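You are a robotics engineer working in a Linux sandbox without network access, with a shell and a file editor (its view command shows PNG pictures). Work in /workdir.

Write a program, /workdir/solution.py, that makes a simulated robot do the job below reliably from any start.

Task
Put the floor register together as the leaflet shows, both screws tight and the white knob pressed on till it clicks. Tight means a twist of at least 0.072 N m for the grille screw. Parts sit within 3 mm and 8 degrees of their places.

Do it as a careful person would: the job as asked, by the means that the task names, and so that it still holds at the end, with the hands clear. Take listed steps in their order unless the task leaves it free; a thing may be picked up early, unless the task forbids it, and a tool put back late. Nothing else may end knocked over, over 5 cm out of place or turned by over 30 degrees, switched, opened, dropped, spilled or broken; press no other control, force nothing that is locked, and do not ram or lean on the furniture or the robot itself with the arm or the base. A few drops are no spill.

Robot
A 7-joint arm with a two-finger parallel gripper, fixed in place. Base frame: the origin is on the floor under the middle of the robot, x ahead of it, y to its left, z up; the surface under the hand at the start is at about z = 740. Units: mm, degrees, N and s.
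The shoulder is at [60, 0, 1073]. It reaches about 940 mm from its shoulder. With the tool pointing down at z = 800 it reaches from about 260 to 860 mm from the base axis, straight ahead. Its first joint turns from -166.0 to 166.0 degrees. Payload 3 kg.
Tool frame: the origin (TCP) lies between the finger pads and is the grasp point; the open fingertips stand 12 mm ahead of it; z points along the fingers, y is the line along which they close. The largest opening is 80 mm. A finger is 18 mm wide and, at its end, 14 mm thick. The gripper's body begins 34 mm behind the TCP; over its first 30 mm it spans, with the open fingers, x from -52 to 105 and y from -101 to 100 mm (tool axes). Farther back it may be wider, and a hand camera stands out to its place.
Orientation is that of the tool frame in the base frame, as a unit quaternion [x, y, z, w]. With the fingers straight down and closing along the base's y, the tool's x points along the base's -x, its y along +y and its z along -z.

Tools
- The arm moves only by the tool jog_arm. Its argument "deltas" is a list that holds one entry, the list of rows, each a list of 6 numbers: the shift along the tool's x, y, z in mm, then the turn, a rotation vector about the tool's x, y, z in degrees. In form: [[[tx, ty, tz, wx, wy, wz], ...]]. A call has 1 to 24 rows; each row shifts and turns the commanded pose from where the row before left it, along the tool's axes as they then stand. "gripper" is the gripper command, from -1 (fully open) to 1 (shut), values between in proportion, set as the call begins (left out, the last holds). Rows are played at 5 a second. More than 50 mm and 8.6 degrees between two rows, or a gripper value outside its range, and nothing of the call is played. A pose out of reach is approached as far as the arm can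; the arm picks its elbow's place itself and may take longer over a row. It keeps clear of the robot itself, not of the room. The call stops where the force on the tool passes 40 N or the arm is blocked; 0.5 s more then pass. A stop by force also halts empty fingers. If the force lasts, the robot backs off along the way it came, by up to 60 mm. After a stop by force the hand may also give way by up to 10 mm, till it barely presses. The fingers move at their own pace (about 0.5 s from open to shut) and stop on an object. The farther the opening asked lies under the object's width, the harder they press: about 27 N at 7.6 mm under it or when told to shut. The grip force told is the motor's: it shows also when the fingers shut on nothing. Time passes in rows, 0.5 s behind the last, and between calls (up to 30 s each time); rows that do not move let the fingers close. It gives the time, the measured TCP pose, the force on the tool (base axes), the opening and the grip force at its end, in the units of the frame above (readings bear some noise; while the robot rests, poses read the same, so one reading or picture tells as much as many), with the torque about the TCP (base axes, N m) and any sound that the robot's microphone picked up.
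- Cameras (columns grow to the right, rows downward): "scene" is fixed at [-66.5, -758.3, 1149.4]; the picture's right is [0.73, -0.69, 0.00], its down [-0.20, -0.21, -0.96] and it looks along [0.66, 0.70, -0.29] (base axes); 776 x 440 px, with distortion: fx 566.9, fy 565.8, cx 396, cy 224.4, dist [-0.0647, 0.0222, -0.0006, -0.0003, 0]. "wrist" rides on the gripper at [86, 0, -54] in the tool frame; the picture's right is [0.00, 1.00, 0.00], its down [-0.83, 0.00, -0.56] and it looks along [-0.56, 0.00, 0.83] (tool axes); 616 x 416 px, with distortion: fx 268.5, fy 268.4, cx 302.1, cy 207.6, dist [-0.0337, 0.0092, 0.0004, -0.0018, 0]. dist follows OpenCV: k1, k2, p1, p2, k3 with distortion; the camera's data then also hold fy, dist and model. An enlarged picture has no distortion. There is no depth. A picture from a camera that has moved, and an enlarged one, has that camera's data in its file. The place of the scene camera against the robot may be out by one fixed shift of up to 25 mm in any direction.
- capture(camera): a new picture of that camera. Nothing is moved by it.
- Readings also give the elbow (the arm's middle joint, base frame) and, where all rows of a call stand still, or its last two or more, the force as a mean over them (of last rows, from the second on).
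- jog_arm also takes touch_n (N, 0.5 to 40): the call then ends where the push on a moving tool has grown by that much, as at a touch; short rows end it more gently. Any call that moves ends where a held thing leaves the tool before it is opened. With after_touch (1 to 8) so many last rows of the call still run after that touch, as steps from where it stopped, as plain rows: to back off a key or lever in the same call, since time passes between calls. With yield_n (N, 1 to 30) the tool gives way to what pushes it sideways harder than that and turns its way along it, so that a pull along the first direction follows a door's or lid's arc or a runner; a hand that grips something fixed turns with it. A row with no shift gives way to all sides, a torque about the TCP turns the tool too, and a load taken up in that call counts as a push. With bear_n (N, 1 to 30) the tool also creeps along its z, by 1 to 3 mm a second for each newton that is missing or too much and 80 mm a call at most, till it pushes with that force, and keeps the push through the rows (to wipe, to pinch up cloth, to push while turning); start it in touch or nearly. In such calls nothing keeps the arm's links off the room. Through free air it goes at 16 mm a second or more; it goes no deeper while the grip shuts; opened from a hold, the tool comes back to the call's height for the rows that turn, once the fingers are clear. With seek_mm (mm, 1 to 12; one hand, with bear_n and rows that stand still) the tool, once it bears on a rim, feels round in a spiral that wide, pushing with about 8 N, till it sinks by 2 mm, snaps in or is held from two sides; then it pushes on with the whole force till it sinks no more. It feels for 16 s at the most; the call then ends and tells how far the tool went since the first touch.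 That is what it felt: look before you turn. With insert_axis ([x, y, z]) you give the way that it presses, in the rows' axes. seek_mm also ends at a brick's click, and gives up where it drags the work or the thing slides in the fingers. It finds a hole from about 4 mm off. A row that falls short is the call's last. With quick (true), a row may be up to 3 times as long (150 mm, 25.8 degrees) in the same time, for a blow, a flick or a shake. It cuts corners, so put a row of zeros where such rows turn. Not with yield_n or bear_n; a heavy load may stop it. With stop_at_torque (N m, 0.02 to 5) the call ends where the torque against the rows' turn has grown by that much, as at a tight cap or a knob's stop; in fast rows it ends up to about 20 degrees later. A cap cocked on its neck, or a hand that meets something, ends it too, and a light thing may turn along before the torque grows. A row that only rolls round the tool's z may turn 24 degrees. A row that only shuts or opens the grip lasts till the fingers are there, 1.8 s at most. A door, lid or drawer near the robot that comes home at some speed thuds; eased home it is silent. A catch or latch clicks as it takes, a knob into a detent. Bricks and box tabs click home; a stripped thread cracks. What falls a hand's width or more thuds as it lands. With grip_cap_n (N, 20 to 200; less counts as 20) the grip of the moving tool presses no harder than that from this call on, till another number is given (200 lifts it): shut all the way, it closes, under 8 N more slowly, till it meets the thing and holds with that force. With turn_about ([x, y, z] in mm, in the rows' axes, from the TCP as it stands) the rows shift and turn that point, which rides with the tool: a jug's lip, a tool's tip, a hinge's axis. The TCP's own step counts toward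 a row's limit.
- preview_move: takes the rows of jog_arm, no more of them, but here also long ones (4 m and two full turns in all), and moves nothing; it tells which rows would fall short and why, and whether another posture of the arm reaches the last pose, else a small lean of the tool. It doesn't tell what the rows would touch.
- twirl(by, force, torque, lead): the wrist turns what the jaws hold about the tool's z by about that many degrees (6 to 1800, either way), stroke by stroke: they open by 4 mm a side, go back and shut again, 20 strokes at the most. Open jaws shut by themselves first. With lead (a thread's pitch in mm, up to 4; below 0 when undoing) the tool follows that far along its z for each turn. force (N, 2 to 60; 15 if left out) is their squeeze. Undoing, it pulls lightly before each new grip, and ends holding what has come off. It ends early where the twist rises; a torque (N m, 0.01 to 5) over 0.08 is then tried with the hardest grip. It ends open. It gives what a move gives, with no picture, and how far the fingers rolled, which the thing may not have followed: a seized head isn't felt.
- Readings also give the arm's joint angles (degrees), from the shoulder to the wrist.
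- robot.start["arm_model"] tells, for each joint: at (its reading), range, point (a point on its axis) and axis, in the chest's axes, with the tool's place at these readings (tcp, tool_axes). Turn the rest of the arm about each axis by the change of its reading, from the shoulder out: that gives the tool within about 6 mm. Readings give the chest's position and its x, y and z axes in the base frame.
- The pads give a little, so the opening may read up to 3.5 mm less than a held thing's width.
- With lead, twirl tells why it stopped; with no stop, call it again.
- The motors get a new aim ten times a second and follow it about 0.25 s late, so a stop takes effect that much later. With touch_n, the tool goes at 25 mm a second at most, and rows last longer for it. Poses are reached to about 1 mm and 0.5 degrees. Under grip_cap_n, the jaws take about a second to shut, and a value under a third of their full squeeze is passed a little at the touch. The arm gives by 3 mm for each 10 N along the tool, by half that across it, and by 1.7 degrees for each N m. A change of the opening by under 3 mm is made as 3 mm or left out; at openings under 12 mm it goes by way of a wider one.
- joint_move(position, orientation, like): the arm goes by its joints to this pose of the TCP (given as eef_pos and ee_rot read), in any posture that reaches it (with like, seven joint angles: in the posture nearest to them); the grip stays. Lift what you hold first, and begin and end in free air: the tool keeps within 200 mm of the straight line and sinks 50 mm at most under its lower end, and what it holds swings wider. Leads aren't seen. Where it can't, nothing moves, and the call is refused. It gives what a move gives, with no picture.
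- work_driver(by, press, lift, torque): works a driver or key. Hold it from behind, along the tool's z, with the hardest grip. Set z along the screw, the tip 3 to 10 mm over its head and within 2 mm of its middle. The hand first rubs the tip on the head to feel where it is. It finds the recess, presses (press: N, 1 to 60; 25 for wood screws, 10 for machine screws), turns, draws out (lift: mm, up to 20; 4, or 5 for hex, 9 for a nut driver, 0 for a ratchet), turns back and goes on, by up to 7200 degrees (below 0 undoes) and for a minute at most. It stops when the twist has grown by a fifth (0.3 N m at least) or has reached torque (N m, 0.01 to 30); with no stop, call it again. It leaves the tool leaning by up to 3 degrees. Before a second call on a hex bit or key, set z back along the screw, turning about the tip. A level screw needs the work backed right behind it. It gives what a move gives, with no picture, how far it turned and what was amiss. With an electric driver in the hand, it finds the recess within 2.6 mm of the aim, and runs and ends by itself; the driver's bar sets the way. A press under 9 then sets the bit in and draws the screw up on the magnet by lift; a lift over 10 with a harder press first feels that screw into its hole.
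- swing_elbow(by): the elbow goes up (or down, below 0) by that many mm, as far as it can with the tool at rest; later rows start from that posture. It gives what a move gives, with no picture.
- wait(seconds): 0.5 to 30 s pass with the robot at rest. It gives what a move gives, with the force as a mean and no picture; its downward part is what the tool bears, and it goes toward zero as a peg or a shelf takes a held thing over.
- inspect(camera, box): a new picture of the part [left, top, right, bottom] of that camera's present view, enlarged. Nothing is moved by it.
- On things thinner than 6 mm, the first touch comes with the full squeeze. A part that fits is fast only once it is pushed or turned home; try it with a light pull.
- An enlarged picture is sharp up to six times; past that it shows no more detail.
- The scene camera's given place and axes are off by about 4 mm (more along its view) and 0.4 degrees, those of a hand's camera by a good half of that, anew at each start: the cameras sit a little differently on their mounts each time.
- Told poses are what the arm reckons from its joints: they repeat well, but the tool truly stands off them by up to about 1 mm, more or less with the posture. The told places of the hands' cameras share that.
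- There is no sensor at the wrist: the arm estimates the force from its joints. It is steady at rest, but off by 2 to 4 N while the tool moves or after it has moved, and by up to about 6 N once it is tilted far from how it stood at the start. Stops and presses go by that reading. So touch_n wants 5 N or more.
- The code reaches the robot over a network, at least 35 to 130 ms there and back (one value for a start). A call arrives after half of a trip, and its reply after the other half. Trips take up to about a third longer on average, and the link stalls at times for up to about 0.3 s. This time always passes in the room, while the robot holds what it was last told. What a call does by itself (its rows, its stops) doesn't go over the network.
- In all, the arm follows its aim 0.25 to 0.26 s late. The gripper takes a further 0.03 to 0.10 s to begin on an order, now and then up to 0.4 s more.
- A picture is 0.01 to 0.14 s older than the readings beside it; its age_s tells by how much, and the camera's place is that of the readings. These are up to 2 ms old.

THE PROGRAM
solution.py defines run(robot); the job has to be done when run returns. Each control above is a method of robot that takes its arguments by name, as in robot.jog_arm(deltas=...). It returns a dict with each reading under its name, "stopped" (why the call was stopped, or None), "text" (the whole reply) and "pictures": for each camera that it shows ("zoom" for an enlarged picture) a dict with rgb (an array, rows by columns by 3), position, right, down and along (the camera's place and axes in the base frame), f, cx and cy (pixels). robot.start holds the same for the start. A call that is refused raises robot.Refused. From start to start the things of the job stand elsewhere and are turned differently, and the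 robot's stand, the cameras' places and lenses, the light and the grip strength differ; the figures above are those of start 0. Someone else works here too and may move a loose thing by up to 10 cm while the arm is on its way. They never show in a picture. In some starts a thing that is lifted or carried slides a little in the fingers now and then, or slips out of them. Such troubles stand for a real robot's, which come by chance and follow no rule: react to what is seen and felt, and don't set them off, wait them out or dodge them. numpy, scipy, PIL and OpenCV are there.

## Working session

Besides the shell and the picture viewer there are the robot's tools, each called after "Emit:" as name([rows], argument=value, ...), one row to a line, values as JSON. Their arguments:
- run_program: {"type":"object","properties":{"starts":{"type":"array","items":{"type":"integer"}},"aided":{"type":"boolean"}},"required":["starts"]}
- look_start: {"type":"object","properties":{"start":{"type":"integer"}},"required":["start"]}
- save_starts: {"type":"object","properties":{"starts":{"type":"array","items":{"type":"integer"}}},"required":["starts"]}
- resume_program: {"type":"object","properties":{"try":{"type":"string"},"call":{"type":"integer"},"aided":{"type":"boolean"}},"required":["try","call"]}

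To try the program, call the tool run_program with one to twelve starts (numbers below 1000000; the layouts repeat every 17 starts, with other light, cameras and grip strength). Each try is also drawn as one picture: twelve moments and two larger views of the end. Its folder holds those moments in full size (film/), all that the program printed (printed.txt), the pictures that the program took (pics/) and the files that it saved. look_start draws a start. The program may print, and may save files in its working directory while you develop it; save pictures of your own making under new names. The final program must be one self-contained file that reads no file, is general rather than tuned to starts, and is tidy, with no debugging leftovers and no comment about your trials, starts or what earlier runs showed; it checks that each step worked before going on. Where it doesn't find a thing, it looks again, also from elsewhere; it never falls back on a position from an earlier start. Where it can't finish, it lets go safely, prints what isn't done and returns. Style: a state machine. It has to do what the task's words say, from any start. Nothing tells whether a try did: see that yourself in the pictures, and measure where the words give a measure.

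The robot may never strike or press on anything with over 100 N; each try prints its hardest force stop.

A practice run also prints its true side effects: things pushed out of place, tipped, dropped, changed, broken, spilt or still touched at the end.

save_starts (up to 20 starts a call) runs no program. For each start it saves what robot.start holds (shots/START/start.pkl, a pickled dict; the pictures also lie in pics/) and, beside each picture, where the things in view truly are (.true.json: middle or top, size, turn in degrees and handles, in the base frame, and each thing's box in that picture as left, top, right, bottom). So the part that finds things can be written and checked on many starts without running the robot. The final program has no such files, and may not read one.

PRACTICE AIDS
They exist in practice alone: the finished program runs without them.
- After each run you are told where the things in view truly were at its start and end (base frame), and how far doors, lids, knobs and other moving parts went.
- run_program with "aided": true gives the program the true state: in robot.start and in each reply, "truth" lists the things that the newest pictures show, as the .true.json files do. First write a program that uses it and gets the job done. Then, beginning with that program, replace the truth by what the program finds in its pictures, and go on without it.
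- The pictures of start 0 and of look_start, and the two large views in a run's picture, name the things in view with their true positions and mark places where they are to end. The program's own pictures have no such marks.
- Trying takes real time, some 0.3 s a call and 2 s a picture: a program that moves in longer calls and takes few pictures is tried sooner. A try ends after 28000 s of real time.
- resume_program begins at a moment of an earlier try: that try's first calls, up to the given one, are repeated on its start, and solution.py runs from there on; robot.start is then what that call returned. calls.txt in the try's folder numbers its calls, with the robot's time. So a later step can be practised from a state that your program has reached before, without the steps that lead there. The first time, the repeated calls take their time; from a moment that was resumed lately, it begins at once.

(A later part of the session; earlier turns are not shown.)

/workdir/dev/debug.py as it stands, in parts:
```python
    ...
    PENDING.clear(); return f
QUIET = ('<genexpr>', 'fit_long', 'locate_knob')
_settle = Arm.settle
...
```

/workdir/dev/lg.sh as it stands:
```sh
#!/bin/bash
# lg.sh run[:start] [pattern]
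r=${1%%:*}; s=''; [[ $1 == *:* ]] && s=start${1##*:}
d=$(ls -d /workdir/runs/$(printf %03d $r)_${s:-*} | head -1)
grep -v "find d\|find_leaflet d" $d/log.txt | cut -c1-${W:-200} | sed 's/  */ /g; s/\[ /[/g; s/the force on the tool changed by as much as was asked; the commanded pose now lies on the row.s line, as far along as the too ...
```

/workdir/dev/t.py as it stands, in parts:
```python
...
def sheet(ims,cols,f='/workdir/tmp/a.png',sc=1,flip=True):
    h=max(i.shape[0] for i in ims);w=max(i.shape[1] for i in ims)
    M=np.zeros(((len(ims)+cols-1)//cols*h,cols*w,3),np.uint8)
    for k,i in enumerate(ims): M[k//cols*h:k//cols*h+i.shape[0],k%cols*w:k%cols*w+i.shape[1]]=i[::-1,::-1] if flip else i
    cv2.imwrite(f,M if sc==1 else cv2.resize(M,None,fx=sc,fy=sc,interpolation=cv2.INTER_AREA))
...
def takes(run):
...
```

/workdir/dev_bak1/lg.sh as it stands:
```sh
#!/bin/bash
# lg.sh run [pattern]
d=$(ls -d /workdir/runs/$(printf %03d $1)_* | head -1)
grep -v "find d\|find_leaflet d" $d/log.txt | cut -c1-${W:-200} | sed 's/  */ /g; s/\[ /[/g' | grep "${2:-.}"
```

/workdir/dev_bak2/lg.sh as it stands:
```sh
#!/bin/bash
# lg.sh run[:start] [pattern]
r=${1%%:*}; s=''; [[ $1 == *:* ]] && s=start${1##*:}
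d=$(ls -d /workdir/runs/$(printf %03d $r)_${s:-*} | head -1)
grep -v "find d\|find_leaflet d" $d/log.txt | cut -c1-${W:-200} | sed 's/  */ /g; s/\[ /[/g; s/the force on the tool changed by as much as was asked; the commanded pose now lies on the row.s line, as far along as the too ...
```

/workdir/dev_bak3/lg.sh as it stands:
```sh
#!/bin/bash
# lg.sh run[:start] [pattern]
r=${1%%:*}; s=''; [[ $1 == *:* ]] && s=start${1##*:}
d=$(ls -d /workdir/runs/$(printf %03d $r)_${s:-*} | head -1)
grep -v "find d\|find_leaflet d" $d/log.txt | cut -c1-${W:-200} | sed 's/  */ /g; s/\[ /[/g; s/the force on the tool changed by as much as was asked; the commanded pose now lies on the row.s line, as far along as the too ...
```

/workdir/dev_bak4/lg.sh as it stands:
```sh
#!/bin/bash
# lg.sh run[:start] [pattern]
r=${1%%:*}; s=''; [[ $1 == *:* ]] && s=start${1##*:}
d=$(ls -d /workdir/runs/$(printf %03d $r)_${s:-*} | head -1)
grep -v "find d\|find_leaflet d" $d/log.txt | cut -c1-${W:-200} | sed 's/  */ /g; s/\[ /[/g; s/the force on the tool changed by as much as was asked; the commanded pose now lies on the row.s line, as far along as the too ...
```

Emit:
run_program(starts=[161,162,163,164,165,166,167,168,169,170,171,172])

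```text
start 161: the program ran to its end; ended at 1499 s after 634 calls; force stops 1, the hardest at 40 N; side effects: none; picture: runs/048_start161/film.png
truly, at the start (base frame, mm): louver middle [548.0, 292.0, 750.0], turned 54.0 degrees; louver middle [385.0, 370.0, 750.0], turned -33.0 degrees; louver middle [378.0, 496.0, 750.0], turned 133.0 degrees; louver middle [485.0, 469.0, 750.0], turned -9.0 degrees; louver middle [711.0, 315.0, 750.0], turned 154.0 degrees; louver middle [678.0, 449.0, 750.0], turned 168.0 degrees; louver middle [652.0, 140.0, 750.0], turned 7.0 degrees; tie bar middle [582.0, -366.0, 772.0], turned -106.0 degrees; floor grille middle [374.0, 5.0, 745.0], turned -92.0 degrees; grille screw middle [668.0, -65.0, 743.0], turned -93.0 degrees; grille screw middle [395.0, -217.0, 743.0], turned -64.0 degrees; slide knob middle [649.0, -174.0, 749.0], turned 54.0 degrees; register frame middle [545.0, 0.0, 768.0], turned -90.0 degrees; leaflet middle [809.0, -5.0, 873.0], turned -90.0 degrees; screw block middle [490.0, -290.0, 749.0], turned -90.0 degrees
truly, at the end (base frame, mm): louver middle [545.0, -42.0, 762.0], turned -90.0 degrees; louver middle [545.0, 84.0, 762.0], turned -90.0 degrees; louver middle [545.0, -84.0, 762.0], turned -90.0 degrees; louver middle [545.0, -126.0, 762.0], turned -90.0 degrees; louver middle [545.0, 126.0, 762.0], turned -90.0 degrees; louver middle [545.0, 42.0, 762.0], turned -90.0 degrees; louver middle [545.0, 0.0, 762.0], turned -90.0 degrees; tie bar middle [545.0, 0.0, 786.0], turned -90.0 degrees; floor grille middle [545.0, -1.0, 795.0], turned -90.0 degrees; grille screw middle [544.0, -163.0, 795.0], turned 147.0 degrees; grille screw middle [546.0, 163.0, 795.0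], turned -112.0 degrees; slide knob middle [545.0, 0.0, 812.0], turned -127.0 degrees; register frame middle [545.0, 0.0, 768.0], turned -90.0 degrees; leaflet middle [809.0, -5.0, 873.0], turned -90.0 degrees; screw block middle [490.0, -290.0, 749.0], turned -90.0 degrees; cross screwdriver middle [316.0, -319.0, 755.0], turned -104.0 degrees
take_louver: the fingers missed the louver
take_knob: the knob does not stand handy
set_knob_on: the knob does not go onto the stem
calls 634 pics 99 sim 1499s real 2147s cpu 42s

start 162: the program ran to its end; ended at 1273 s after 543 calls; force stops 1, the hardest at 54 N; side effects: fr driver is still touched; picture: runs/048_start162/film.png
truly, at the start (base frame, mm): louver middle [420.0, 240.0, 750.0], turned -101.0 degrees; louver middle [410.0, 363.0, 750.0], turned -96.0 degrees; louver middle [314.0, 390.0, 750.0], turned 173.0 degrees; louver middle [411.0, 488.0, 750.0], turned 93.0 degrees; louver middle [562.0, 222.0, 750.0], turned -83.0 degrees; louver middle [541.0, 345.0, 750.0], turned -90.0 degrees; louver middle [592.0, 438.0, 750.0], turned 161.0 degrees; tie bar middle [676.0, -345.0, 772.0], turned -76.0 degrees; floor grille middle [380.0, 2.0, 745.0], turned -91.0 degrees; grille screw middle [398.0, -88.0, 751.0], turned -51.0 degrees; grille screw middle [340.0, -207.0, 743.0], turned -175.0 degrees; slide knob middle [564.0, -452.0, 749.0], turned -12.0 degrees
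truly, at the end (base frame, mm): louver middle [545.0, -84.0, 762.0], turned -90.0 degrees; louver middle [545.0, -42.0, 762.0], turned -90.0 degrees; louver middle [545.0, -126.0, 762.0], turned -90.0 degrees; tie bar middle [544.0, -1.0, 786.0], turned 90.0 degrees; floor grille middle [544.0, -1.0, 795.0], turned 90.0 degrees; grille screw middle [544.0, -163.0, 796.0], turned 166.0 degrees; slide knob middle [564.0, -452.0, 749.0], turned -12.0 degrees; cross screwdriver middle [354.0, -372.0, 822.0], turned -90.0 degrees; screw block middle [490.0, -290.0, 749.0], turned -90.0 degrees; slotted block middle [675.0, -345.0, 749.0], turned -76.0 degrees; register frame middle [545.0, 0.0, 768.0], turned -90.0 degrees
align_driver: the driver does not meet the table
recover: the driver does not meet the table
recover: the driver does not meet the table
recover: the driver does not meet the table
align_driver: the driver does not meet the table
align_driver: the driver does not meet the table
recover: the driver does not meet the table
recover: the driver does not meet the table
recover: the driver does not meet the table
align_driver: the driver does not meet the table
align_driver: the driver does not meet the table
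recover: the driver does not meet the table
recover: the driver does not meet the table
recover: the driver does not meet the table
align_driver: the driver does not meet the table
align_driver: the driver does not meet the table
recover: the driver does not meet the table
recover: the driver does not meet the table
recover: the driver does not meet the table
align_driver: the driver does not meet the table
recover: the driver does not meet the table
recover: the driver does not meet the table
recover: the driver does not meet the table
Not done: the knob, 2 screws to tighten
calls 543 pics 69 sim 1273s real 1698s cpu 28s

start 163: the program ran to its end; ended at 604 s after 335 calls; force stops 0; side effects: none; picture: runs/048_start163/film.png
truly, at the start (base frame, mm): louver middle [402.0, 327.0, 750.0], turned -83.0 degrees; louver middle [481.0, 446.0, 750.0], turned -88.0 degrees; louver middle [524.0, 583.0, 750.0], turned -133.0 degrees; louver middle [352.0, 441.0, 750.0], turned 143.0 degrees; louver middle [511.0, 342.0, 750.0], turned 25.0 degrees; louver middle [363.0, 583.0, 750.0], turned 64.0 degrees; louver middle [643.0, 354.0, 750.0], turned -156.0 degrees; tie bar middle [566.0, -289.0, 772.0], turned -81.0 degrees; floor grille middle [397.0, 87.0, 745.0], turned -90.0 degrees; grille screw middle [642.0, -244.0, 743.0], turned -99.0 degrees; grille screw middle [658.0, -354.0, 743.0], turned -17.0 degrees; slide knob middle [754.0, -252.0, 749.0], turned -102.0 degrees; register frame middle [545.0, 100.0, 768.0], turned -90.0 degrees; leaflet middle [753.0, 15.0, 873.0], turned -89.0 degrees
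truly, at the end (base frame, mm): louver middle [402.0, 327.0, 750.0], turned -83.0 degrees; louver middle [520.0, 286.0, 751.0], turned 108.0 degrees; louver middle [524.0, 583.0, 750.0], turned -133.0 degrees; louver middle [352.0, 441.0, 750.0], turned 143.0 degrees; louver middle [512.0, 343.0, 750.0], turned 27.0 degrees; louver middle [643.0, 354.0, 750.0], turned -156.0 degrees; tie bar middle [566.0, -289.0, 772.0], turned -81.0 degrees; floor grille middle [397.0, 87.0, 745.0], turned -90.0 degrees; grille screw middle [642.0, -244.0, 743.0], turned -99.0 degrees; slide knob middle [754.0, -252.0, 749.0], turned -102.0 degrees; register frame middle [545.0, 100.0, 768.0], turned -90.0 degrees; leaflet middle [753.0, 15.0, 873.0], turned -89.0 degrees
seat_louver: the arm stopped: stopped in row 9: the held thing left the tool; the commanded pose is now the measured one
take_stray: the fingers missed the louver
take_stray: the fingers missed the louver
take_stray: the fingers missed the louver
take_stray: the fingers missed the louver
take_stray: the fingers missed the louver
take_stray: the fingers missed the louver
take_stray: the fingers missed the louver
take_stray: the fingers missed the louver
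take_stray: the fingers missed the louver
Not done: 6 louvers, the tie bar, the grille, the knob, 2 screws to put in, the louver to find or put in its place
calls 335 pics 65 sim 604s real 399s cpu 46s

start 164: the program ran to its end; ended at 2166 s after 1357 calls; force stops 0; side effects: none; picture: runs/048_start164/film.png
truly, at the start (base frame, mm): louver middle [516.0, -21.0, 750.0], turned -127.0 degrees; louver middle [555.0, 143.0, 750.0], turned -47.0 degrees; louver middle [607.0, 96.0, 750.0], turned -50.0 degrees; louver middle [701.0, 137.0, 750.0], turned -138.0 degrees; louver middle [778.0, 77.0, 750.0], turned 126.0 degrees; louver middle [671.0, -53.0, 750.0], turned -5.0 degrees; louver middle [756.0, -147.0, 750.0], turned 175.0 degrees; tie bar middle [219.0, -581.0, 772.0], turned -125.0 degrees; floor grille middle [351.0, -184.0, 745.0], turned -142.0 degrees; slide knob middle [324.0, -449.0, 749.0], turned -38.0 degrees
truly, at the end (base frame, mm): louver middle [522.0, -249.0, 762.0], turned -135.0 degrees; louver middle [581.0, -189.0, 762.0], turned -135.0 degrees; louver middle [552.0, -220.0, 762.0], turned -135.0 degrees; tie bar middle [492.0, -278.0, 786.0], turned 45.0 degrees; floor grille middle [491.0, -279.0, 795.0], turned -135.0 degrees; grille screw middle [607.0, -163.0, 796.0], turned -54.0 degrees; slide knob middle [324.0, -449.0, 749.0], turned -38.0 degrees
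take_louver: the louver is not where it was
take_screw: the screw is not where it was
find_stray: the screw is nowhere in sight
take_screw: no screw in sight
find_stray: the screw is nowhere in sight
take_screw: no screw in sight
find_stray: the screw is nowhere in sight
take_screw: no screw in sight
find_stray: the screw is nowhere in sight
take_screw: no screw in sight
find_stray: the screw is nowhere in sight
take_screw: no screw in sight
find_stray: the screw is nowhere in sight
take_screw: no screw in sight
take_screw: the screw is not where it was
find_stray: the screw is nowhere in sight
take_screw: no screw in sight
find_stray: the screw is nowhere in sight
Not done: the knob, 1 screws to put in, 1 screws to tighten
calls 1357 pics 404 sim 2166s real 2061s cpu 75s

start 165: the program ran to its end; ended at 849 s after 462 calls; force stops 0; side effects: none; picture: runs/048_start165/film.png
truly, at the start (base frame, mm): louver middle [487.0, 535.0, 750.0], turned 157.0 degrees; louver middle [353.0, 334.0, 750.0], turned -15.0 degrees; louver middle [671.0, 276.0, 750.0], turned -7.0 degrees; louver middle [374.0, 496.0, 750.0], turned -18.0 degrees; louver middle [497.0, 277.0, 750.0], turned -103.0 degrees; louver middle [524.0, 352.0, 750.0], turned -90.0 degrees; louver middle [619.0, 477.0, 750.0], turned -53.0 degrees; tie bar middle [575.0, -278.0, 772.0], turned -92.0 degrees; floor grille middle [393.0, 31.0, 745.0], turned -93.0 degrees; grille screw middle [668.0, -34.0, 743.0], turned -123.0 degrees; grille screw middle [463.0, -326.0, 743.0], turned 93.0 degrees; slide knob middle [636.0, -106.0, 749.0], turned -104.0 degrees; register frame middle [545.0, 50.0, 768.0], turned -90.0 degrees
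truly, at the end (base frame, mm): louver middle [546.0, 8.0, 762.0], turned -90.0 degrees; louver middle [546.0, 50.0, 762.0], turned -90.0 degrees; louver middle [545.0, -76.0, 762.0], turned -90.0 degrees; louver middle [545.0, 92.0, 762.0], turned -90.0 degrees; louver middle [545.0, 176.0, 762.0], turned -90.0 degrees; louver middle [545.0, 134.0, 762.0], turned -90.0 degrees; tie bar middle [573.0, -278.0, 772.0], turned -92.0 degrees; floor grille middle [393.0, 31.0, 745.0], turned -93.0 degrees; grille screw middle [668.0, -34.0, 743.0], turned -123.0 degrees; grille screw middle [463.0, -326.0, 743.0], turned 93.0 degrees; slide knob middle [636.0, -106.0, 749.0], turned -104.0 degrees; screw block middle [490.0, -240.0, 749.0], turned -90.0 degrees; slotted block middle [575.0, -278.0, 749.0], turned -92.0 degrees; cross screwdriver middle [320.0, -289.0, 755.0], turned -97.0 degrees; register frame middle [545.0, 50.0, 768.0], turned -90.0 degrees; leaflet middle [819.0, 74.0, 873.0], turned -92.0 degrees
take_louver: the arm stopped: stopped in row 5: the held thing left the tool; the commanded pose is now the measured one
seat_bar: the tie bar does not sit in the fingers as it should
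seat_bar: the tie bar does not sit in the fingers as it should
take_bar: the tie bar is not where it was
take_bar: the tie bar is not where it was
take_bar: the tie bar is not where it was
take_bar: the tie bar is not where it was
take_bar: the tie bar is not where it was
take_bar: the tie bar is not where it was
take_bar: the tie bar is not where it was
take_bar: the tie bar is not where it was
Not done: the tie bar, the grille, the knob, 2 screws to put in
calls 462 pics 109 sim 848s real 707s cpu 94s

start 166: the program ran to its end; ended at 620 s after 347 calls; force stops 0; side effects: none; picture: runs/048_start166/film.png
truly, at the start (base frame, mm): louver middle [384.0, 322.0, 750.0], turned 109.0 degrees; louver middle [498.0, 448.0, 750.0], turned -92.0 degrees; louver middle [345.0, 485.0, 750.0], turned -110.0 degrees; louver middle [500.0, 588.0, 750.0], turned -136.0 degrees; louver middle [496.0, 345.0, 750.0], turned 154.0 degrees; louver middle [660.0, 358.0, 750.0], turned 2.0 degrees; louver middle [590.0, 357.0, 750.0], turned -12.0 degrees; tie bar middle [601.0, -258.0, 772.0], turned -85.0 degrees; floor grille middle [380.0, 61.0, 745.0], turned -97.0 degrees; grille screw middle [390.0, -328.0, 743.0], turned -106.0 degrees; slide knob middle [774.0, -211.0, 749.0], turned -164.0 degrees; register frame middle [545.0, 100.0, 768.0], turned -90.0 degrees
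truly, at the end (base frame, mm): louver middle [546.0, 15.0, 762.0], turned -90.0 degrees; louver middle [505.0, 412.0, 752.0], turned -89.0 degrees; louver middle [545.0, 184.0, 762.0], turned -90.0 degrees; louver middle [546.0, 226.0, 762.0], turned -90.0 degrees; louver middle [496.0, 345.0, 750.0], turned 154.0 degrees; louver middle [590.0, 357.0, 750.0], turned -12.0 degrees; tie bar middle [601.0, -258.0, 772.0], turned -85.0 degrees; floor grille middle [380.0, 61.0, 745.0], turned -97.0 degrees; grille screw middle [390.0, -328.0, 743.0], turned -106.0 degrees; slide knob middle [774.0, -211.0, 749.0], turned -164.0 degrees; register frame middle [545.0, 100.0, 768.0], turned -90.0 degrees; leaflet middle [810.0, 169.0, 873.0], turned -85.0 degrees
seat_louver: the arm stopped: stopped in row 5: the held thing left the tool; the commanded pose is now the measured one
take_louver: the louver is not where it was
take_louver: the louver is not where it was
take_louver: the louver is not where it was
take_louver: the louver is not where it was
take_louver: the louver is not where it was
take_louver: the louver is not where it was
take_louver: the louver is not where it was
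take_louver: the louver is not where it was
take_louver: the louver is not where it was
Not done: 3 louvers, the tie bar, the grille, the knob, 2 screws to put in
calls 347 pics 88 sim 620s real 458s cpu 49s

start 167: the program ran to its end; ended at 1426 s after 617 calls; force stops 0; side effects: none; picture: runs/048_start167/film.png
truly, at the start (base frame, mm): louver middle [460.0, 284.0, 750.0], turned -84.0 degrees; louver middle [476.0, 359.0, 750.0], turned -86.0 degrees; louver middle [360.0, 320.0, 750.0], turned -11.0 degrees; louver middle [462.0, 481.0, 750.0], turned 64.0 degrees; louver middle [573.0, 526.0, 750.0], turned -16.0 degrees; louver middle [611.0, 398.0, 750.0], turned -89.0 degrees; louver middle [773.0, 327.0, 750.0], turned 99.0 degrees; tie bar middle [707.0, -301.0, 772.0], turned -93.0 degrees; floor grille middle [443.0, 55.0, 745.0], turned -87.0 degrees; grille screw middle [383.0, -89.0, 753.0], turned -144.0 degrees; grille screw middle [648.0, -215.0, 743.0], turned -95.0 degrees; slide knob middle [474.0, -172.0, 749.0], turned 37.0 degrees; register frame middle [595.0, 50.0, 768.0], turned -90.0 degrees; leaflet middle [850.0, 43.0, 873.0], turned -89.0 degrees
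truly, at the end (base frame, mm): louver middle [596.0, 91.0, 762.0], turned -90.0 degrees; louver middle [596.0, 49.0, 762.0], turned -90.0 degrees; louver middle [596.0, 7.0, 762.0], turned -90.0 degrees; louver middle [595.0, -77.0, 762.0], turned -90.0 degrees; louver middle [596.0, 133.0, 762.0], turned -90.0 degrees; louver middle [596.0, 175.0, 762.0], turned -90.0 degrees; louver middle [596.0, -35.0, 762.0], turned -90.0 degrees; tie bar middle [596.0, 50.0, 786.0], turned -90.0 degrees; floor grille middle [595.0, 49.0, 795.0], turned -90.0 degrees; grille screw middle [595.0, -114.0, 795.0], turned -142.0 degrees; grille screw middle [595.0, 212.0, 795.0], turned -153.0 degrees; slide knob middle [596.0, 50.0, 812.0], turned 132.0 degrees; register frame middle [595.0, 49.0, 768.0], turned -90.0 degrees; leaflet middle [850.0, 43.0, 873.0], turned -89.0 degrees; screw block middle [540.0, -240.0, 749.0], turned -90.0 degrees; cross screwdriver middle [452.0, -329.0, 753.0], turned -95.0 degrees
clear_screws: the fingers missed the screw
tighten_screw: the arm stopped: stopped in row 9: the held thing left the tool; the commanded pose is now the measured one
calls 617 pics 95 sim 1426s real 2075s cpu 33s

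start 168: the program ran to its end; ended at 1328 s after 569 calls; force stops 1, the hardest at 40 N; side effects: none; picture: runs/048_start168/film.png
truly, at the start (base frame, mm): louver middle [343.0, 277.0, 750.0], turned -112.0 degrees; louver middle [397.0, 375.0, 750.0], turned -73.0 degrees; louver middle [421.0, 493.0, 750.0], turned -73.0 degrees; louver middle [360.0, 566.0, 750.0], turned -87.0 degrees; louver middle [654.0, 243.0, 750.0], turned -19.0 degrees; louver middle [495.0, 291.0, 750.0], turned -92.0 degrees; louver middle [594.0, 405.0, 750.0], turned -17.0 degrees; tie bar middle [582.0, -346.0, 772.0], turned -90.0 degrees; floor grille middle [369.0, 45.0, 745.0], turned -87.0 degrees; grille screw middle [485.0, -373.0, 743.0], turned -105.0 degrees; grille screw middle [645.0, -88.0, 743.0], turned 174.0 degrees; slide knob middle [749.0, -312.0, 749.0], turned -167.0 degrees; register frame middle [545.0, 50.0, 768.0], turned -90.0 degrees; leaflet middle [809.0, 9.0, 873.0], turned -90.0 degrees; screw block middle [490.0, -240.0, 749.0], turned -90.0 degrees
truly, at the end (base frame, mm): louver middle [545.0, 92.0, 762.0], turned -90.0 degrees; louver middle [544.0, 8.0, 762.0], turned -90.0 degrees; louver middle [545.0, 176.0, 762.0], turned -90.0 degrees; louver middle [545.0, 134.0, 762.0], turned -90.0 degrees; louver middle [544.0, -76.0, 762.0], turned -90.0 degrees; louver middle [544.0, -34.0, 762.0], turned -90.0 degrees; louver middle [545.0, 50.0, 762.0], turned -90.0 degrees; tie bar middle [545.0, 50.0, 786.0], turned 90.0 degrees; floor grille middle [545.0, 48.0, 795.0], turned 90.0 degrees; grille screw middle [544.0, 212.0, 795.0], turned -72.0 degrees; grille screw middle [545.0, -114.0, 795.0],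 turned 62.0 degrees; slide knob middle [545.0, 50.0, 812.0], turned -37.0 degrees; register frame middle [545.0, 49.0, 768.0], turned -90.0 degrees; leaflet middle [809.0, 9.0, 873.0], turned -90.0 degrees; screw block middle [490.0, -240.0, 749.0], turned -90.0 degrees; cross screwdriver middle [336.0, -283.0, 748.0], turned -76.0 degrees
take_louver: the arm stopped: stopped in row 5: the held thing left the tool; the commanded pose is now the measured one
take_louver: the fingers missed the louver
return_driver: the arm stopped: stopped in row 22: the held thing left the tool; the commanded pose is now the measured one
calls 569 pics 94 sim 1328s real 2025s cpu 40s

start 169: the program ran to its end; ended at 1467 s after 626 calls; force stops 2, the hardest at 49 N; side effects: none; picture: runs/048_start169/film.png
truly, at the start (base frame, mm): louver middle [353.0, 407.0, 750.0], turned -84.0 degrees; louver middle [342.0, 487.0, 750.0], turned -87.0 degrees; louver middle [329.0, 578.0, 750.0], turned 87.0 degrees; louver middle [385.0, 648.0, 750.0], turned -93.0 degrees; louver middle [556.0, 461.0, 750.0], turned -93.0 degrees; louver middle [612.0, 636.0, 750.0], turned 173.0 degrees; louver middle [458.0, 716.0, 750.0], turned -94.0 degrees; tie bar middle [584.0, -152.0, 772.0], turned -91.0 degrees; floor grille middle [363.0, 188.0, 745.0], turned -91.0 degrees; grille screw middle [436.0, 19.0, 743.0], turned -15.0 degrees; grille screw middle [343.0, 127.0, 754.0], turned 96.0 degrees; slide knob middle [438.0, -196.0, 749.0], turned -5.0 degrees
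truly, at the end (base frame, mm): louver middle [545.0, 241.0, 762.0], turned -90.0 degrees; louver middle [545.0, 325.0, 762.0], turned -90.0 degrees; louver middle [545.0, 73.0, 762.0], turned -90.0 degrees; louver middle [545.0, 283.0, 762.0], turned -90.0 degrees; louver middle [545.0, 199.0, 762.0], turned -90.0 degrees; louver middle [545.0, 115.0, 762.0], turned -90.0 degrees; louver middle [545.0, 157.0, 762.0], turned -90.0 degrees; tie bar middle [545.0, 199.0, 786.0], turned -90.0 degrees; floor grille middle [545.0, 200.0, 795.0], turned -90.0 degrees; grille screw middle [545.0, 36.0, 795.0], turned -148.0 degrees; grille screw middle [545.0, 362.0, 795.0], turned -97.0 degrees; slide knob middle [545.0, 199.0, 812.0], turned 94.0 degrees; register frame middle [545.0, 199.0, 768.0], turned -90.0 degrees; leaflet middle [781.0, 102.0, 873.0], turned -89.0 degrees; screw block middle [490.0, -90.0, 749.0], turned -90.0 degrees; slotted block middle [584.0, -151.0, 749.0], turned -91.0 degrees
take_louver: the louver is not where it was
take_louver: no louver lies handy
clear_screws: the fingers missed the screw
calls 626 pics 99 sim 1467s real 2063s cpu 39s

start 170: the program ran to its end; ended at 1229 s after 501 calls; force stops 0; side effects: none; picture: runs/048_start170/film.png
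truly, at the start (base frame, mm): louver middle [441.0, 243.0, 750.0], turned -100.0 degrees; louver middle [470.0, 351.0, 750.0], turned -12.0 degrees; louver middle [382.0, 431.0, 750.0], turned 5.0 degrees; louver middle [496.0, 495.0, 750.0], turned -97.0 degrees; louver middle [653.0, 516.0, 750.0], turned -4.0 degrees; louver middle [687.0, 314.0, 750.0], turned 178.0 degrees; louver middle [593.0, 370.0, 750.0], turned 55.0 degrees; tie bar middle [724.0, -331.0, 772.0], turned -78.0 degrees; floor grille middle [430.0, 13.0, 745.0], turned -82.0 degrees; grille screw middle [697.0, -75.0, 744.0], turned -172.0 degrees; grille screw middle [484.0, -121.0, 754.0], turned 120.0 degrees; slide knob middle [587.0, -339.0, 749.0], turned 116.0 degrees; register frame middle [595.0, 50.0, 768.0], turned -90.0 degrees
truly, at the end (base frame, mm): louver middle [595.0, -34.0, 762.0], turned -90.0 degrees; louver middle [594.0, 91.0, 762.0], turned -90.0 degrees; louver middle [595.0, 49.0, 762.0], turned -90.0 degrees; louver middle [594.0, 134.0, 762.0], turned -90.0 degrees; louver middle [595.0, 8.0, 762.0], turned -90.0 degrees; louver middle [594.0, 176.0, 762.0], turned -90.0 degrees; louver middle [595.0, -77.0, 762.0], turned -90.0 degrees; tie bar middle [595.0, 50.0, 786.0], turned 90.0 degrees; floor grille middle [594.0, 49.0, 795.0], turned -90.0 degrees; grille screw middle [594.0, -113.0, 795.0], turned 121.0 degrees; grille screw middle [595.0, 213.0, 795.0], turned -57.0 degrees; slide knob middle [595.0, 50.0, 812.0], turned -139.0 degrees; register frame middle [594.0, 50.0, 768.0], turned -90.0 degrees; leaflet middle [867.0, 33.0, 873.0], turned -89.0 degrees; screw block middle [540.0, -240.0, 749.0], turned -90.0 degrees; cross screwdriver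 middle [405.0, -296.0, 755.0], turned -84.0 degrees
calls 501 pics 70 sim 1229s real 2006s cpu 27s

start 171: the program ran to its end; ended at 1155 s after 478 calls; force stops 0; side effects: none; picture: runs/048_start171/film.png
truly, at the start (base frame, mm): louver middle [400.0, 294.0, 750.0], turned -92.0 degrees; louver middle [406.0, 361.0, 750.0], turned -91.0 degrees; louver middle [402.0, 431.0, 750.0], turned -89.0 degrees; louver middle [390.0, 535.0, 750.0], turned -15.0 degrees; louver middle [563.0, 535.0, 750.0], turned -54.0 degrees; louver middle [639.0, 315.0, 750.0], turned -173.0 degrees; louver middle [524.0, 323.0, 750.0], turned 179.0 degrees; tie bar middle [565.0, -329.0, 772.0], turned -91.0 degrees; floor grille middle [354.0, 72.0, 745.0], turned -88.0 degrees; grille screw middle [464.0, -22.0, 743.0], turned -169.0 degrees; grille screw middle [616.0, -395.0, 743.0], turned -72.0 degrees; slide knob middle [724.0, -288.0, 749.0], turned 21.0 degrees; register frame middle [545.0, 50.0, 768.0], turned -90.0 degrees; leaflet middle [795.0, 43.0, 873.0], turned -91.0 degrees
truly, at the end (base frame, mm): louver middle [544.0, 133.0, 762.0], turned -90.0 degrees; louver middle [545.0, 49.0, 762.0], turned -90.0 degrees; louver middle [544.0, 175.0, 762.0], turned -90.0 degrees; louver middle [544.0, 91.0, 762.0], turned -90.0 degrees; louver middle [545.0, 7.0, 762.0], turned -90.0 degrees; louver middle [545.0, -35.0, 762.0], turned -90.0 degrees; louver middle [545.0, -77.0, 762.0], turned -90.0 degrees; tie bar middle [545.0, 50.0, 786.0], turned -90.0 degrees; floor grille middle [544.0, 49.0, 795.0], turned 90.0 degrees; grille screw middle [544.0, -113.0, 795.0], turned 61.0 degrees; grille screw middle [545.0, 213.0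, 795.0], turned -60.0 degrees; slide knob middle [545.0, 50.0, 812.0], turned 118.0 degrees; register frame middle [545.0, 50.0, 768.0], turned -90.0 degrees; leaflet middle [795.0, 43.0, 873.0], turned -91.0 degrees; screw block middle [490.0, -240.0, 749.0], turned -90.0 degrees; cross screwdriver middle [331.0, -293.0, 755.0], turned -86.0 degrees
calls 478 pics 68 sim 1155s real 1693s cpu 26s

start 172: the program ran to its end; ended at 919 s after 527 calls; force stops 0; side effects: none; picture: runs/048_start172/film.png
truly, at the start (base frame, mm): louver middle [400.0, 371.0, 750.0], turned -86.0 degrees; louver middle [385.0, 452.0, 750.0], turned 114.0 degrees; louver middle [459.0, 553.0, 750.0], turned -114.0 degrees; louver middle [331.0, 647.0, 750.0], turned 40.0 degrees; louver middle [656.0, 413.0, 750.0], turned 1.0 degrees; louver middle [559.0, 446.0, 750.0], turned -11.0 degrees; louver middle [683.0, 534.0, 750.0], turned 97.0 degrees; tie bar middle [571.0, -212.0, 772.0], turned -94.0 degrees; floor grille middle [372.0, 134.0, 745.0], turned -85.0 degrees; grille screw middle [682.0, -288.0, 743.0], turned -21.0 degrees; grille screw middle [647.0, -189.0, 743.0], turned 84.0 degrees; slide knob middle [419.0, -240.0, 749.0], turned -44.0 degrees
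truly, at the end (base frame, mm): louver middle [545.0, 149.0, 762.0], turned -90.0 degrees; louver middle [544.0, 233.0, 762.0], turned -90.0 degrees; louver middle [545.0, 107.0, 762.0], turned -90.0 degrees; louver middle [545.0, 191.0, 762.0], turned -90.0 degrees; louver middle [544.0, 275.0, 762.0], turned -90.0 degrees; louver middle [545.0, 65.0, 762.0], turned -90.0 degrees; tie bar middle [658.0, -230.0, 747.0], turned -84.0 degrees; floor grille middle [372.0, 134.0, 745.0], turned -85.0 degrees; grille screw middle [682.0, -288.0, 743.0], turned -21.0 degrees; grille screw middle [655.0, -186.0, 744.0], turned 102.0 degrees; slide knob middle [419.0, -240.0, 749.0], turned -44.0 degrees; slotted block middle [570.0, -211.0, 749.0], turned -94.0 degrees; screw block middle [490.0, -140.0, 749.0], turned -90.0 degrees; leaflet middle [762.0, 49.0, 873.0], turned -87.0 degrees; cross screwdriver middle [356.0, -223.0, 755.0], turned -83.0 degrees; register frame middle [545.0, 150.0, 768.0], turned -90.0 degrees
seat_bar: the tie bar does not go down onto the pins
seat_bar: the tie bar does not go down onto the pins
take_bar: the tie bar is not where it was
take_bar: the tie bar is not where it was
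take_bar: the tie bar is not where it was
take_bar: the tie bar is not where it was
take_stray: the fingers missed the tie bar
take_bar: the tie bar is not where it was
take_stray: the fingers missed the tie bar
take_stray: the fingers missed the tie bar
Not done: the tie bar, the grille, the knob, 2 screws to put in, the tie bar to find or put in its place
calls 527 pics 104 sim 919s real 933s cpu 68s
```

```bash
cd /workdir && W=200 dev/lg.sh 48:162 | sed -n '/STEP take_driver/,$p' | head -32; echo; W=250 dev/lg.sh 48:163 | sed -n '/left the tool/,$p' | sed 's/ d \[[^]]*\]//' | head -24;  echo; W=250 dev/lg.sh 48:166 | sed -n '/left the tool/,$p' | sed 's/ d \[[^]]*\]//' | head -16
```

```text
[407 929s] STEP take_driver
[410 934s] fit#95 DRIVER_CAPS refit d [-1.72 0.1 0. 0. -0. -0.61] score 0.91 n 101 at [352.62 -267.84 756.26] -89.4
[414 946s] feel [-0. -0. -57.] False h 19.9 aim [-0.79 1.83 0.33] F [-5.0, -0.1, 1.1]
[416 948s] settle 2 miss [0.23 0.04 0.41 -0.01 -0.02 -0.33] aim [-0.01 1.77 0.42] j [-4. 26. -31. 146. -118. 23. -4.]
[417 950s] grip 0 -> 32.7 39.5
[418 952s] STEP align_driver
[421 964s] jog_arm {'touch_n': 5} -> stopped in row 20: touch [549.7 
[421 964s] feel [-0. -0. -40.] True h 165.4 aim [0. 0. 0.] F [-3.3, -1.6, 0.3]
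[425 975s] jog_arm {'touch_n': 5} -> stopped in row 6: touch [596.9 -
[425 975s] feel [-0. -0. -40.] True h 195.0 aim [0. 0. 0.] F [-2.2, 2.2, 1.9]
[428 978s] fit#96 BIT measure_bit[0.63, 0.63, 0.63, 0.63, 0.6] d [0. -0.21 -3.8 0. 0. 0. ] score 0.63 n 30 at [595.04 -333.83 784.8 ] -74.6
[428 978s] bit [2.3 -0.21 195. ] [2.3 -0.21 195. ] 0.6755316790425815
[428 978s] STEP tighten_screw
[431 982s] fit#97 HEAD tighten_screw d [0. -1.34 1.03 0. 0. 0. ] score 0.88 n 57 at [545.02 -164.19 804.37] 0.0
[433 985s] settle 2 miss [0.34 0.08 0.84 -0.1 -0.05 0.15] aim [-0.32 0.15 0.97] j [10. -2. -28. 130. -2. 52. -71.]
[434 988s] feel [-0. -0. -16.] False h 256.2 aim [-0.3 0.01 -0.03] F [-1.9, 0.7, 1.1]
[434 988s] touch over top [0.35 -0.03 -5.16]
[436 992s] STEP align_driver
[439 1002s] feel [-0. -0. -40.] False h 178.7 aim [-0.03 -0.15 -1.3 ] F [-1.3, -0.8, 0.4]
[439 1002s] TROUBLE align_driver the driver does not meet the table
[439 1002s] PRINT align_driver: the driver does not meet the table
[444 1017s] feel [-0. -0. -40.] False h 132.7 aim [0.93 -0.32 0.52] F [-4.5, 0.3, 0.9]
[444 1017s] PRINT recover: the driver does not meet the table
[449 1028s] feel [-0. -0. -40.] False h 131.9 aim [1.9 0.49 0.29] F [-3.5, 1.0, 0.2]
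[449 1028s] PRINT recover: the driver does not meet the table
[454 1040s] feel [-0. -0. -40.] False h 133.0 aim [0.66 -0.02 0.68] F [-4.6, -0.8, 1.5]
[454 1040s] PRINT recover: the driver does not meet the table
[454 1040s] STEP align_driver
[457 1050s] feel [-0. -0. -40.] False h 179.9 aim [1.14 -1.59 -0.08] F [-1.4, -1.1, 3.3]
[457 1050s] TROUBLE align_driver the driver does not meet the table
[457 1050s] PRINT align_driver: the driver does not meet the table
[459 1054s] STEP align_driver

[58 106s] jog_arm {} -> stopped in row 9: the held thing left the tool; the commanded pose is now the measured one [518.7 319.7 837.5] F [1. 2. 0.1] w 0.0 
[58 106s] TROUBLE seat_louver the arm stopped: stopped in row 9: the held thing left the tool; the commanded pose is now the measured one
[58 106s] PRINT seat_louver: the arm stopped: stopped in row 9: the held thing left the tool; the commanded pose is now the measured one
[60 110s] STEP find_stray
[80 144s] fit#36 LOUVER fit_at score 0.33 n 741 at [527.62 249.95 758.64] -74.7
[80 144s] fit#37 LOUVER fit_at score 0.37 n 632 at [528.21 255.5 750.19] -68.5
[80 144s] fit#38 LOUVER fit_at score 0.43 n 573 at [526.95 261.98 746.42] -58.2
[80 144s] fit#39 LOUVER fit_at score 0.44 n 469 at [524.94 270.32 741.25] -11.7
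[80 144s] fit#40 LOUVER fit_at score 0.79 n 764 at [517.88 285.44 761.48] 104.2
[80 144s] fit#41 LOUVER fit_at score 0.82 n 765 at [517.8 285.38 761.72] 104.4
[80 144s] fit#42 LOUVER fit_at score 0.82 n 762 at [517.72 285.31 761.92] 104.6
[80 144s] fit#43 LOUVER fit_at score 0.80 n 761 at [517.68 285.27 762.03] 104.7
[80 144s] fit#44 LOUVER fit_at score 0.43 n 690 at [517.76 277.79 773.62] 114.1
[80 144s] fit#45 LOUVER fit_at score 0.26 n 610 at [521.53 263.85 783.44] -158.8
[80 144s] fit#46 LOUVER fit_at score 0.33 n 681 at [524.15 255.3 776.31] -89.8
[80 144s] fit#47 LOUVER fit_at score 0.29 n 711 at [522.68 252.47 773.51] -84.7
[80 144s] fit#48 LOUVER fit_at score 0.76 n 768 at [518.35 285.61 758.93] 105.5
[80 144s] fit#49 LOUVER fit_at score 0.75 n 767 at [518.42 285.6 758.78] 105.3
[80 144s] fit#50 LOUVER fit_at score 0.51 n 719 at [520.51 284.95 753.05] 102.4
[80 144s] fit#51 LOUVER fit_at score 0.33 n 526 at [525.66 265.75 739.22] 6.7
[80 144s] fit#52 LOUVER fit_at score 0.38 n 557 at [527.59 259.03 747.72] -52.7
[80 144s] fit#53 LOUVER fit_at score 0.32 n 651 at [528.74 253.1 753.37] -66.6
[80 144s] fit#54 LOUVER fit_at score 0.31 n 754 at [526.86 249.26 762.98] -74.4
[80 144s] fit#55 LOUVER fit_at score 0.36 n 721 at [522.25 254.83 775.86] -83.1

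[75 136s] jog_arm {} -> stopped in row 5: the held thing left the tool; the commanded pose is now the measured one [511.6 377.5 810.9] F [0.5 -0.2 2.5] w 0.0 
[75 136s] TROUBLE seat_louver the arm stopped: stopped in row 5: the held thing left the tool; the commanded pose is now the measured one
[75 136s] PRINT seat_louver: the arm stopped: stopped in row 5: the held thing left the tool; the commanded pose is now the measured one
[77 140s] STEP find_stray
[95 169s] fit#40 LOUVER fit_at score 0.96 n 756 at [504.83 410.96 742.42] -88.8
[95 169s] fit#41 LOUVER fit_at score 0.96 n 755 at [504.83 410.97 742.38] -88.8
[95 169s] fit#42 LOUVER fit_at score 0.62 n 676 at [505.2 415.73 731.61] -88.6
[95 169s] fit#43 LOUVER fit_at score 0.65 n 472 at [504.65 430.72 726.6 ] 57.7
[95 169s] fit#44 LOUVER fit_at score 0.59 n 500 at [504.46 438.86 729.91] 91.0
[95 169s] fit#45 LOUVER fit_at score 0.48 n 679 at [504.33 444.22 737.18] 91.1
[95 169s] fit#46 LOUVER fit_at score 0.44 n 750 at [504.28 445.15 746.43] 91.2
[95 169s] fit#47 LOUVER fit_at score 0.43 n 762 at [504.35 441.41 754.53] 91.3
[95 169s] fit#48 LOUVER fit_at score 0.47 n 688 at [504.48 434.32 759.61] 91.5
[95 169s] fit#49 LOUVER fit_at score 0.48 n 606 at [504.69 424.93 760.25] -91.5
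[95 169s] fit#50 LOUVER fit_at score 0.43 n 638 at [504.82 417.71 757.3 ] -89.1
[95 169s] fit#51 LOUVER fit_at score 0.96 n 756 at [504.84 410.96 742.45] -88.8
```

```bash
cd /workdir && sed -i "s/QUIET = ('<genexpr>', 'fit_long', 'locate_knob')/QUIET = ('<genexpr>', 'fit_at', 'locate_knob')/" dev/debug.py; sed -i 's/grep -v "find d\\|find_leaflet d"/grep -v "find d\\|find_leaflet d\\|fit_at d\\|PRINT"/' dev/lg.sh; W=250 dev/lg.sh 48:163 | sed -n '/left the tool/,$p' | sed 's/ d \[[^]]*\]//' | sed -n 4,24p;  echo; W=250 dev/lg.sh 48:166 | sed -n '/left the tool/,$p' | sed 's/ d \[[^]]*\]//' | sed -n 4,12p; cat > tmp/t1.py <<'E'
exec(open('/workdir/dev/t.py').read())
ims=[cv2.imread(glob.glob('/workdir/runs/048_start162/fit096*')[0])]
T=takes('/workdir/runs/048_start163'); ims+=[p.rgb[:,:,::-1] for p in T if 72<p.call<81]
T=takes('/workdir/runs/048_start166'); ims+=[p.rgb[:,:,::-1] for p in T if 94<p.call<100]
ims[0]=ims[0][::-1,::-1]
sheet(ims,2)
E
python3 tmp/t1.py
```

```text
[80 144s] SEARCH louver [-221.65 -27.29 79.5 ] -> (array([-187.04, -27.82, 18.94]), 'x', array([-0.96, -0.27, 0.1 ]), 'z', array([0.13, -0.12, 0.98])) []
[80 144s] STEP take_stray
[84 157s] feel [-0. -0. -36.] False h 53.9 aim [-0.12 -0.15 0.3 ] F [1.4, -0.2, 1.7]
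[86 160s] settle 2 miss [-0.31 -0.19 0.41 -0.04 0.35 0.18] aim [-0.53 -0.35 0.81] j [24. 26. 6. 134. -22. 12. -55.]
[87 162s] feel [-0. -0. -14.] False h 39.0 aim [0.17 -0.42 -0.2 ] F [1.5, -0.1, 1.8]
[88 164s] grip 0 -> 0.0 30.1
[89 165s] grip 27.9 -> 27.9 0.0
[89 165s] TROUBLE take_stray the fingers missed the louver
[91 169s] STEP find_stray
[111 204s] SEARCH louver [-187.04 -27.82 18.94] -> (array([-186.99, -27.87, 18.67]), 'x', array([-0.96, -0.27, 0.11]), 'z', array([0.14, -0.12, 0.98])) []
[111 204s] STEP take_stray
[115 218s] feel [-0. -0. -36.] False h 49.2 aim [0.02 0.05 0.8 ] F [1.6, -0.1, 2.2]
[117 220s] settle 2 miss [0.27 -0.22 0.03 0.32 0.05 -0.03] aim [0.41 -0.22 0.94] j [25. 27. 5. 133. -21. 12. -56.]
[118 222s] feel [-0. -0. -14.] False h 34.9 aim [0.32 -0.18 1.44] F [1.4, -0.5, 2.3]
[119 224s] grip 0 -> 0.0 30.1
[120 225s] grip 27.6 -> 27.9 0.1
[120 225s] TROUBLE take_stray the fingers missed the louver
[122 229s] STEP find_stray
[142 264s] SEARCH louver [-186.99 -27.87 18.67] -> (array([-187.05, -27.88, 18.32]), 'x', array([-0.96, -0.27, 0.11]), 'z', array([0.15, -0.12, 0.98])) []
[142 264s] STEP take_stray
[146 277s] feel [-0. -0. -36.] False h 47.7 aim [-0.17 0.63 -0.45] F [0.6, 0.5, 1.6]

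[95 169s] SEARCH louver [-277.94 -33.55 53.1 ] -> (array([-310.83, -40.61, 2.42]), 'x', array([1. , 0.02, 0.08]), 'z', array([-0.08, -0.01, 1. ])) []
[95 169s] STEP take_louver
[98 177s] fit#74 LOUVER refit score 0.97 n 310 at [500.76 587.82 740. ] -135.7
[100 181s] feel [-0. -0. -62.] False h 21.7 aim [0.79 -0.04 0.7 ] F [-1.3, -0.6, 3.6]
[101 183s] settle 1 miss [0.64 -0.32 0.4 0.21 0.09 -0.25] aim [0.64 -0.32 0.4 ] j [52. 58. 1. 76. -2. 46. 10.]
[102 184s] grip 0 -> 11.5 41.8
[103 186s] STEP seat_louver
[107 193s] fit#75 ? check_hold[0.83, 0.83, 0.6, 0.27] score 0.83 n 108 at [545.67 225.51 802.63] -90.0
[107 193s] held louver [1.02 0.01 17.97] x [57.3 0. -0.09] y [0. -57.3 -0.26]
```

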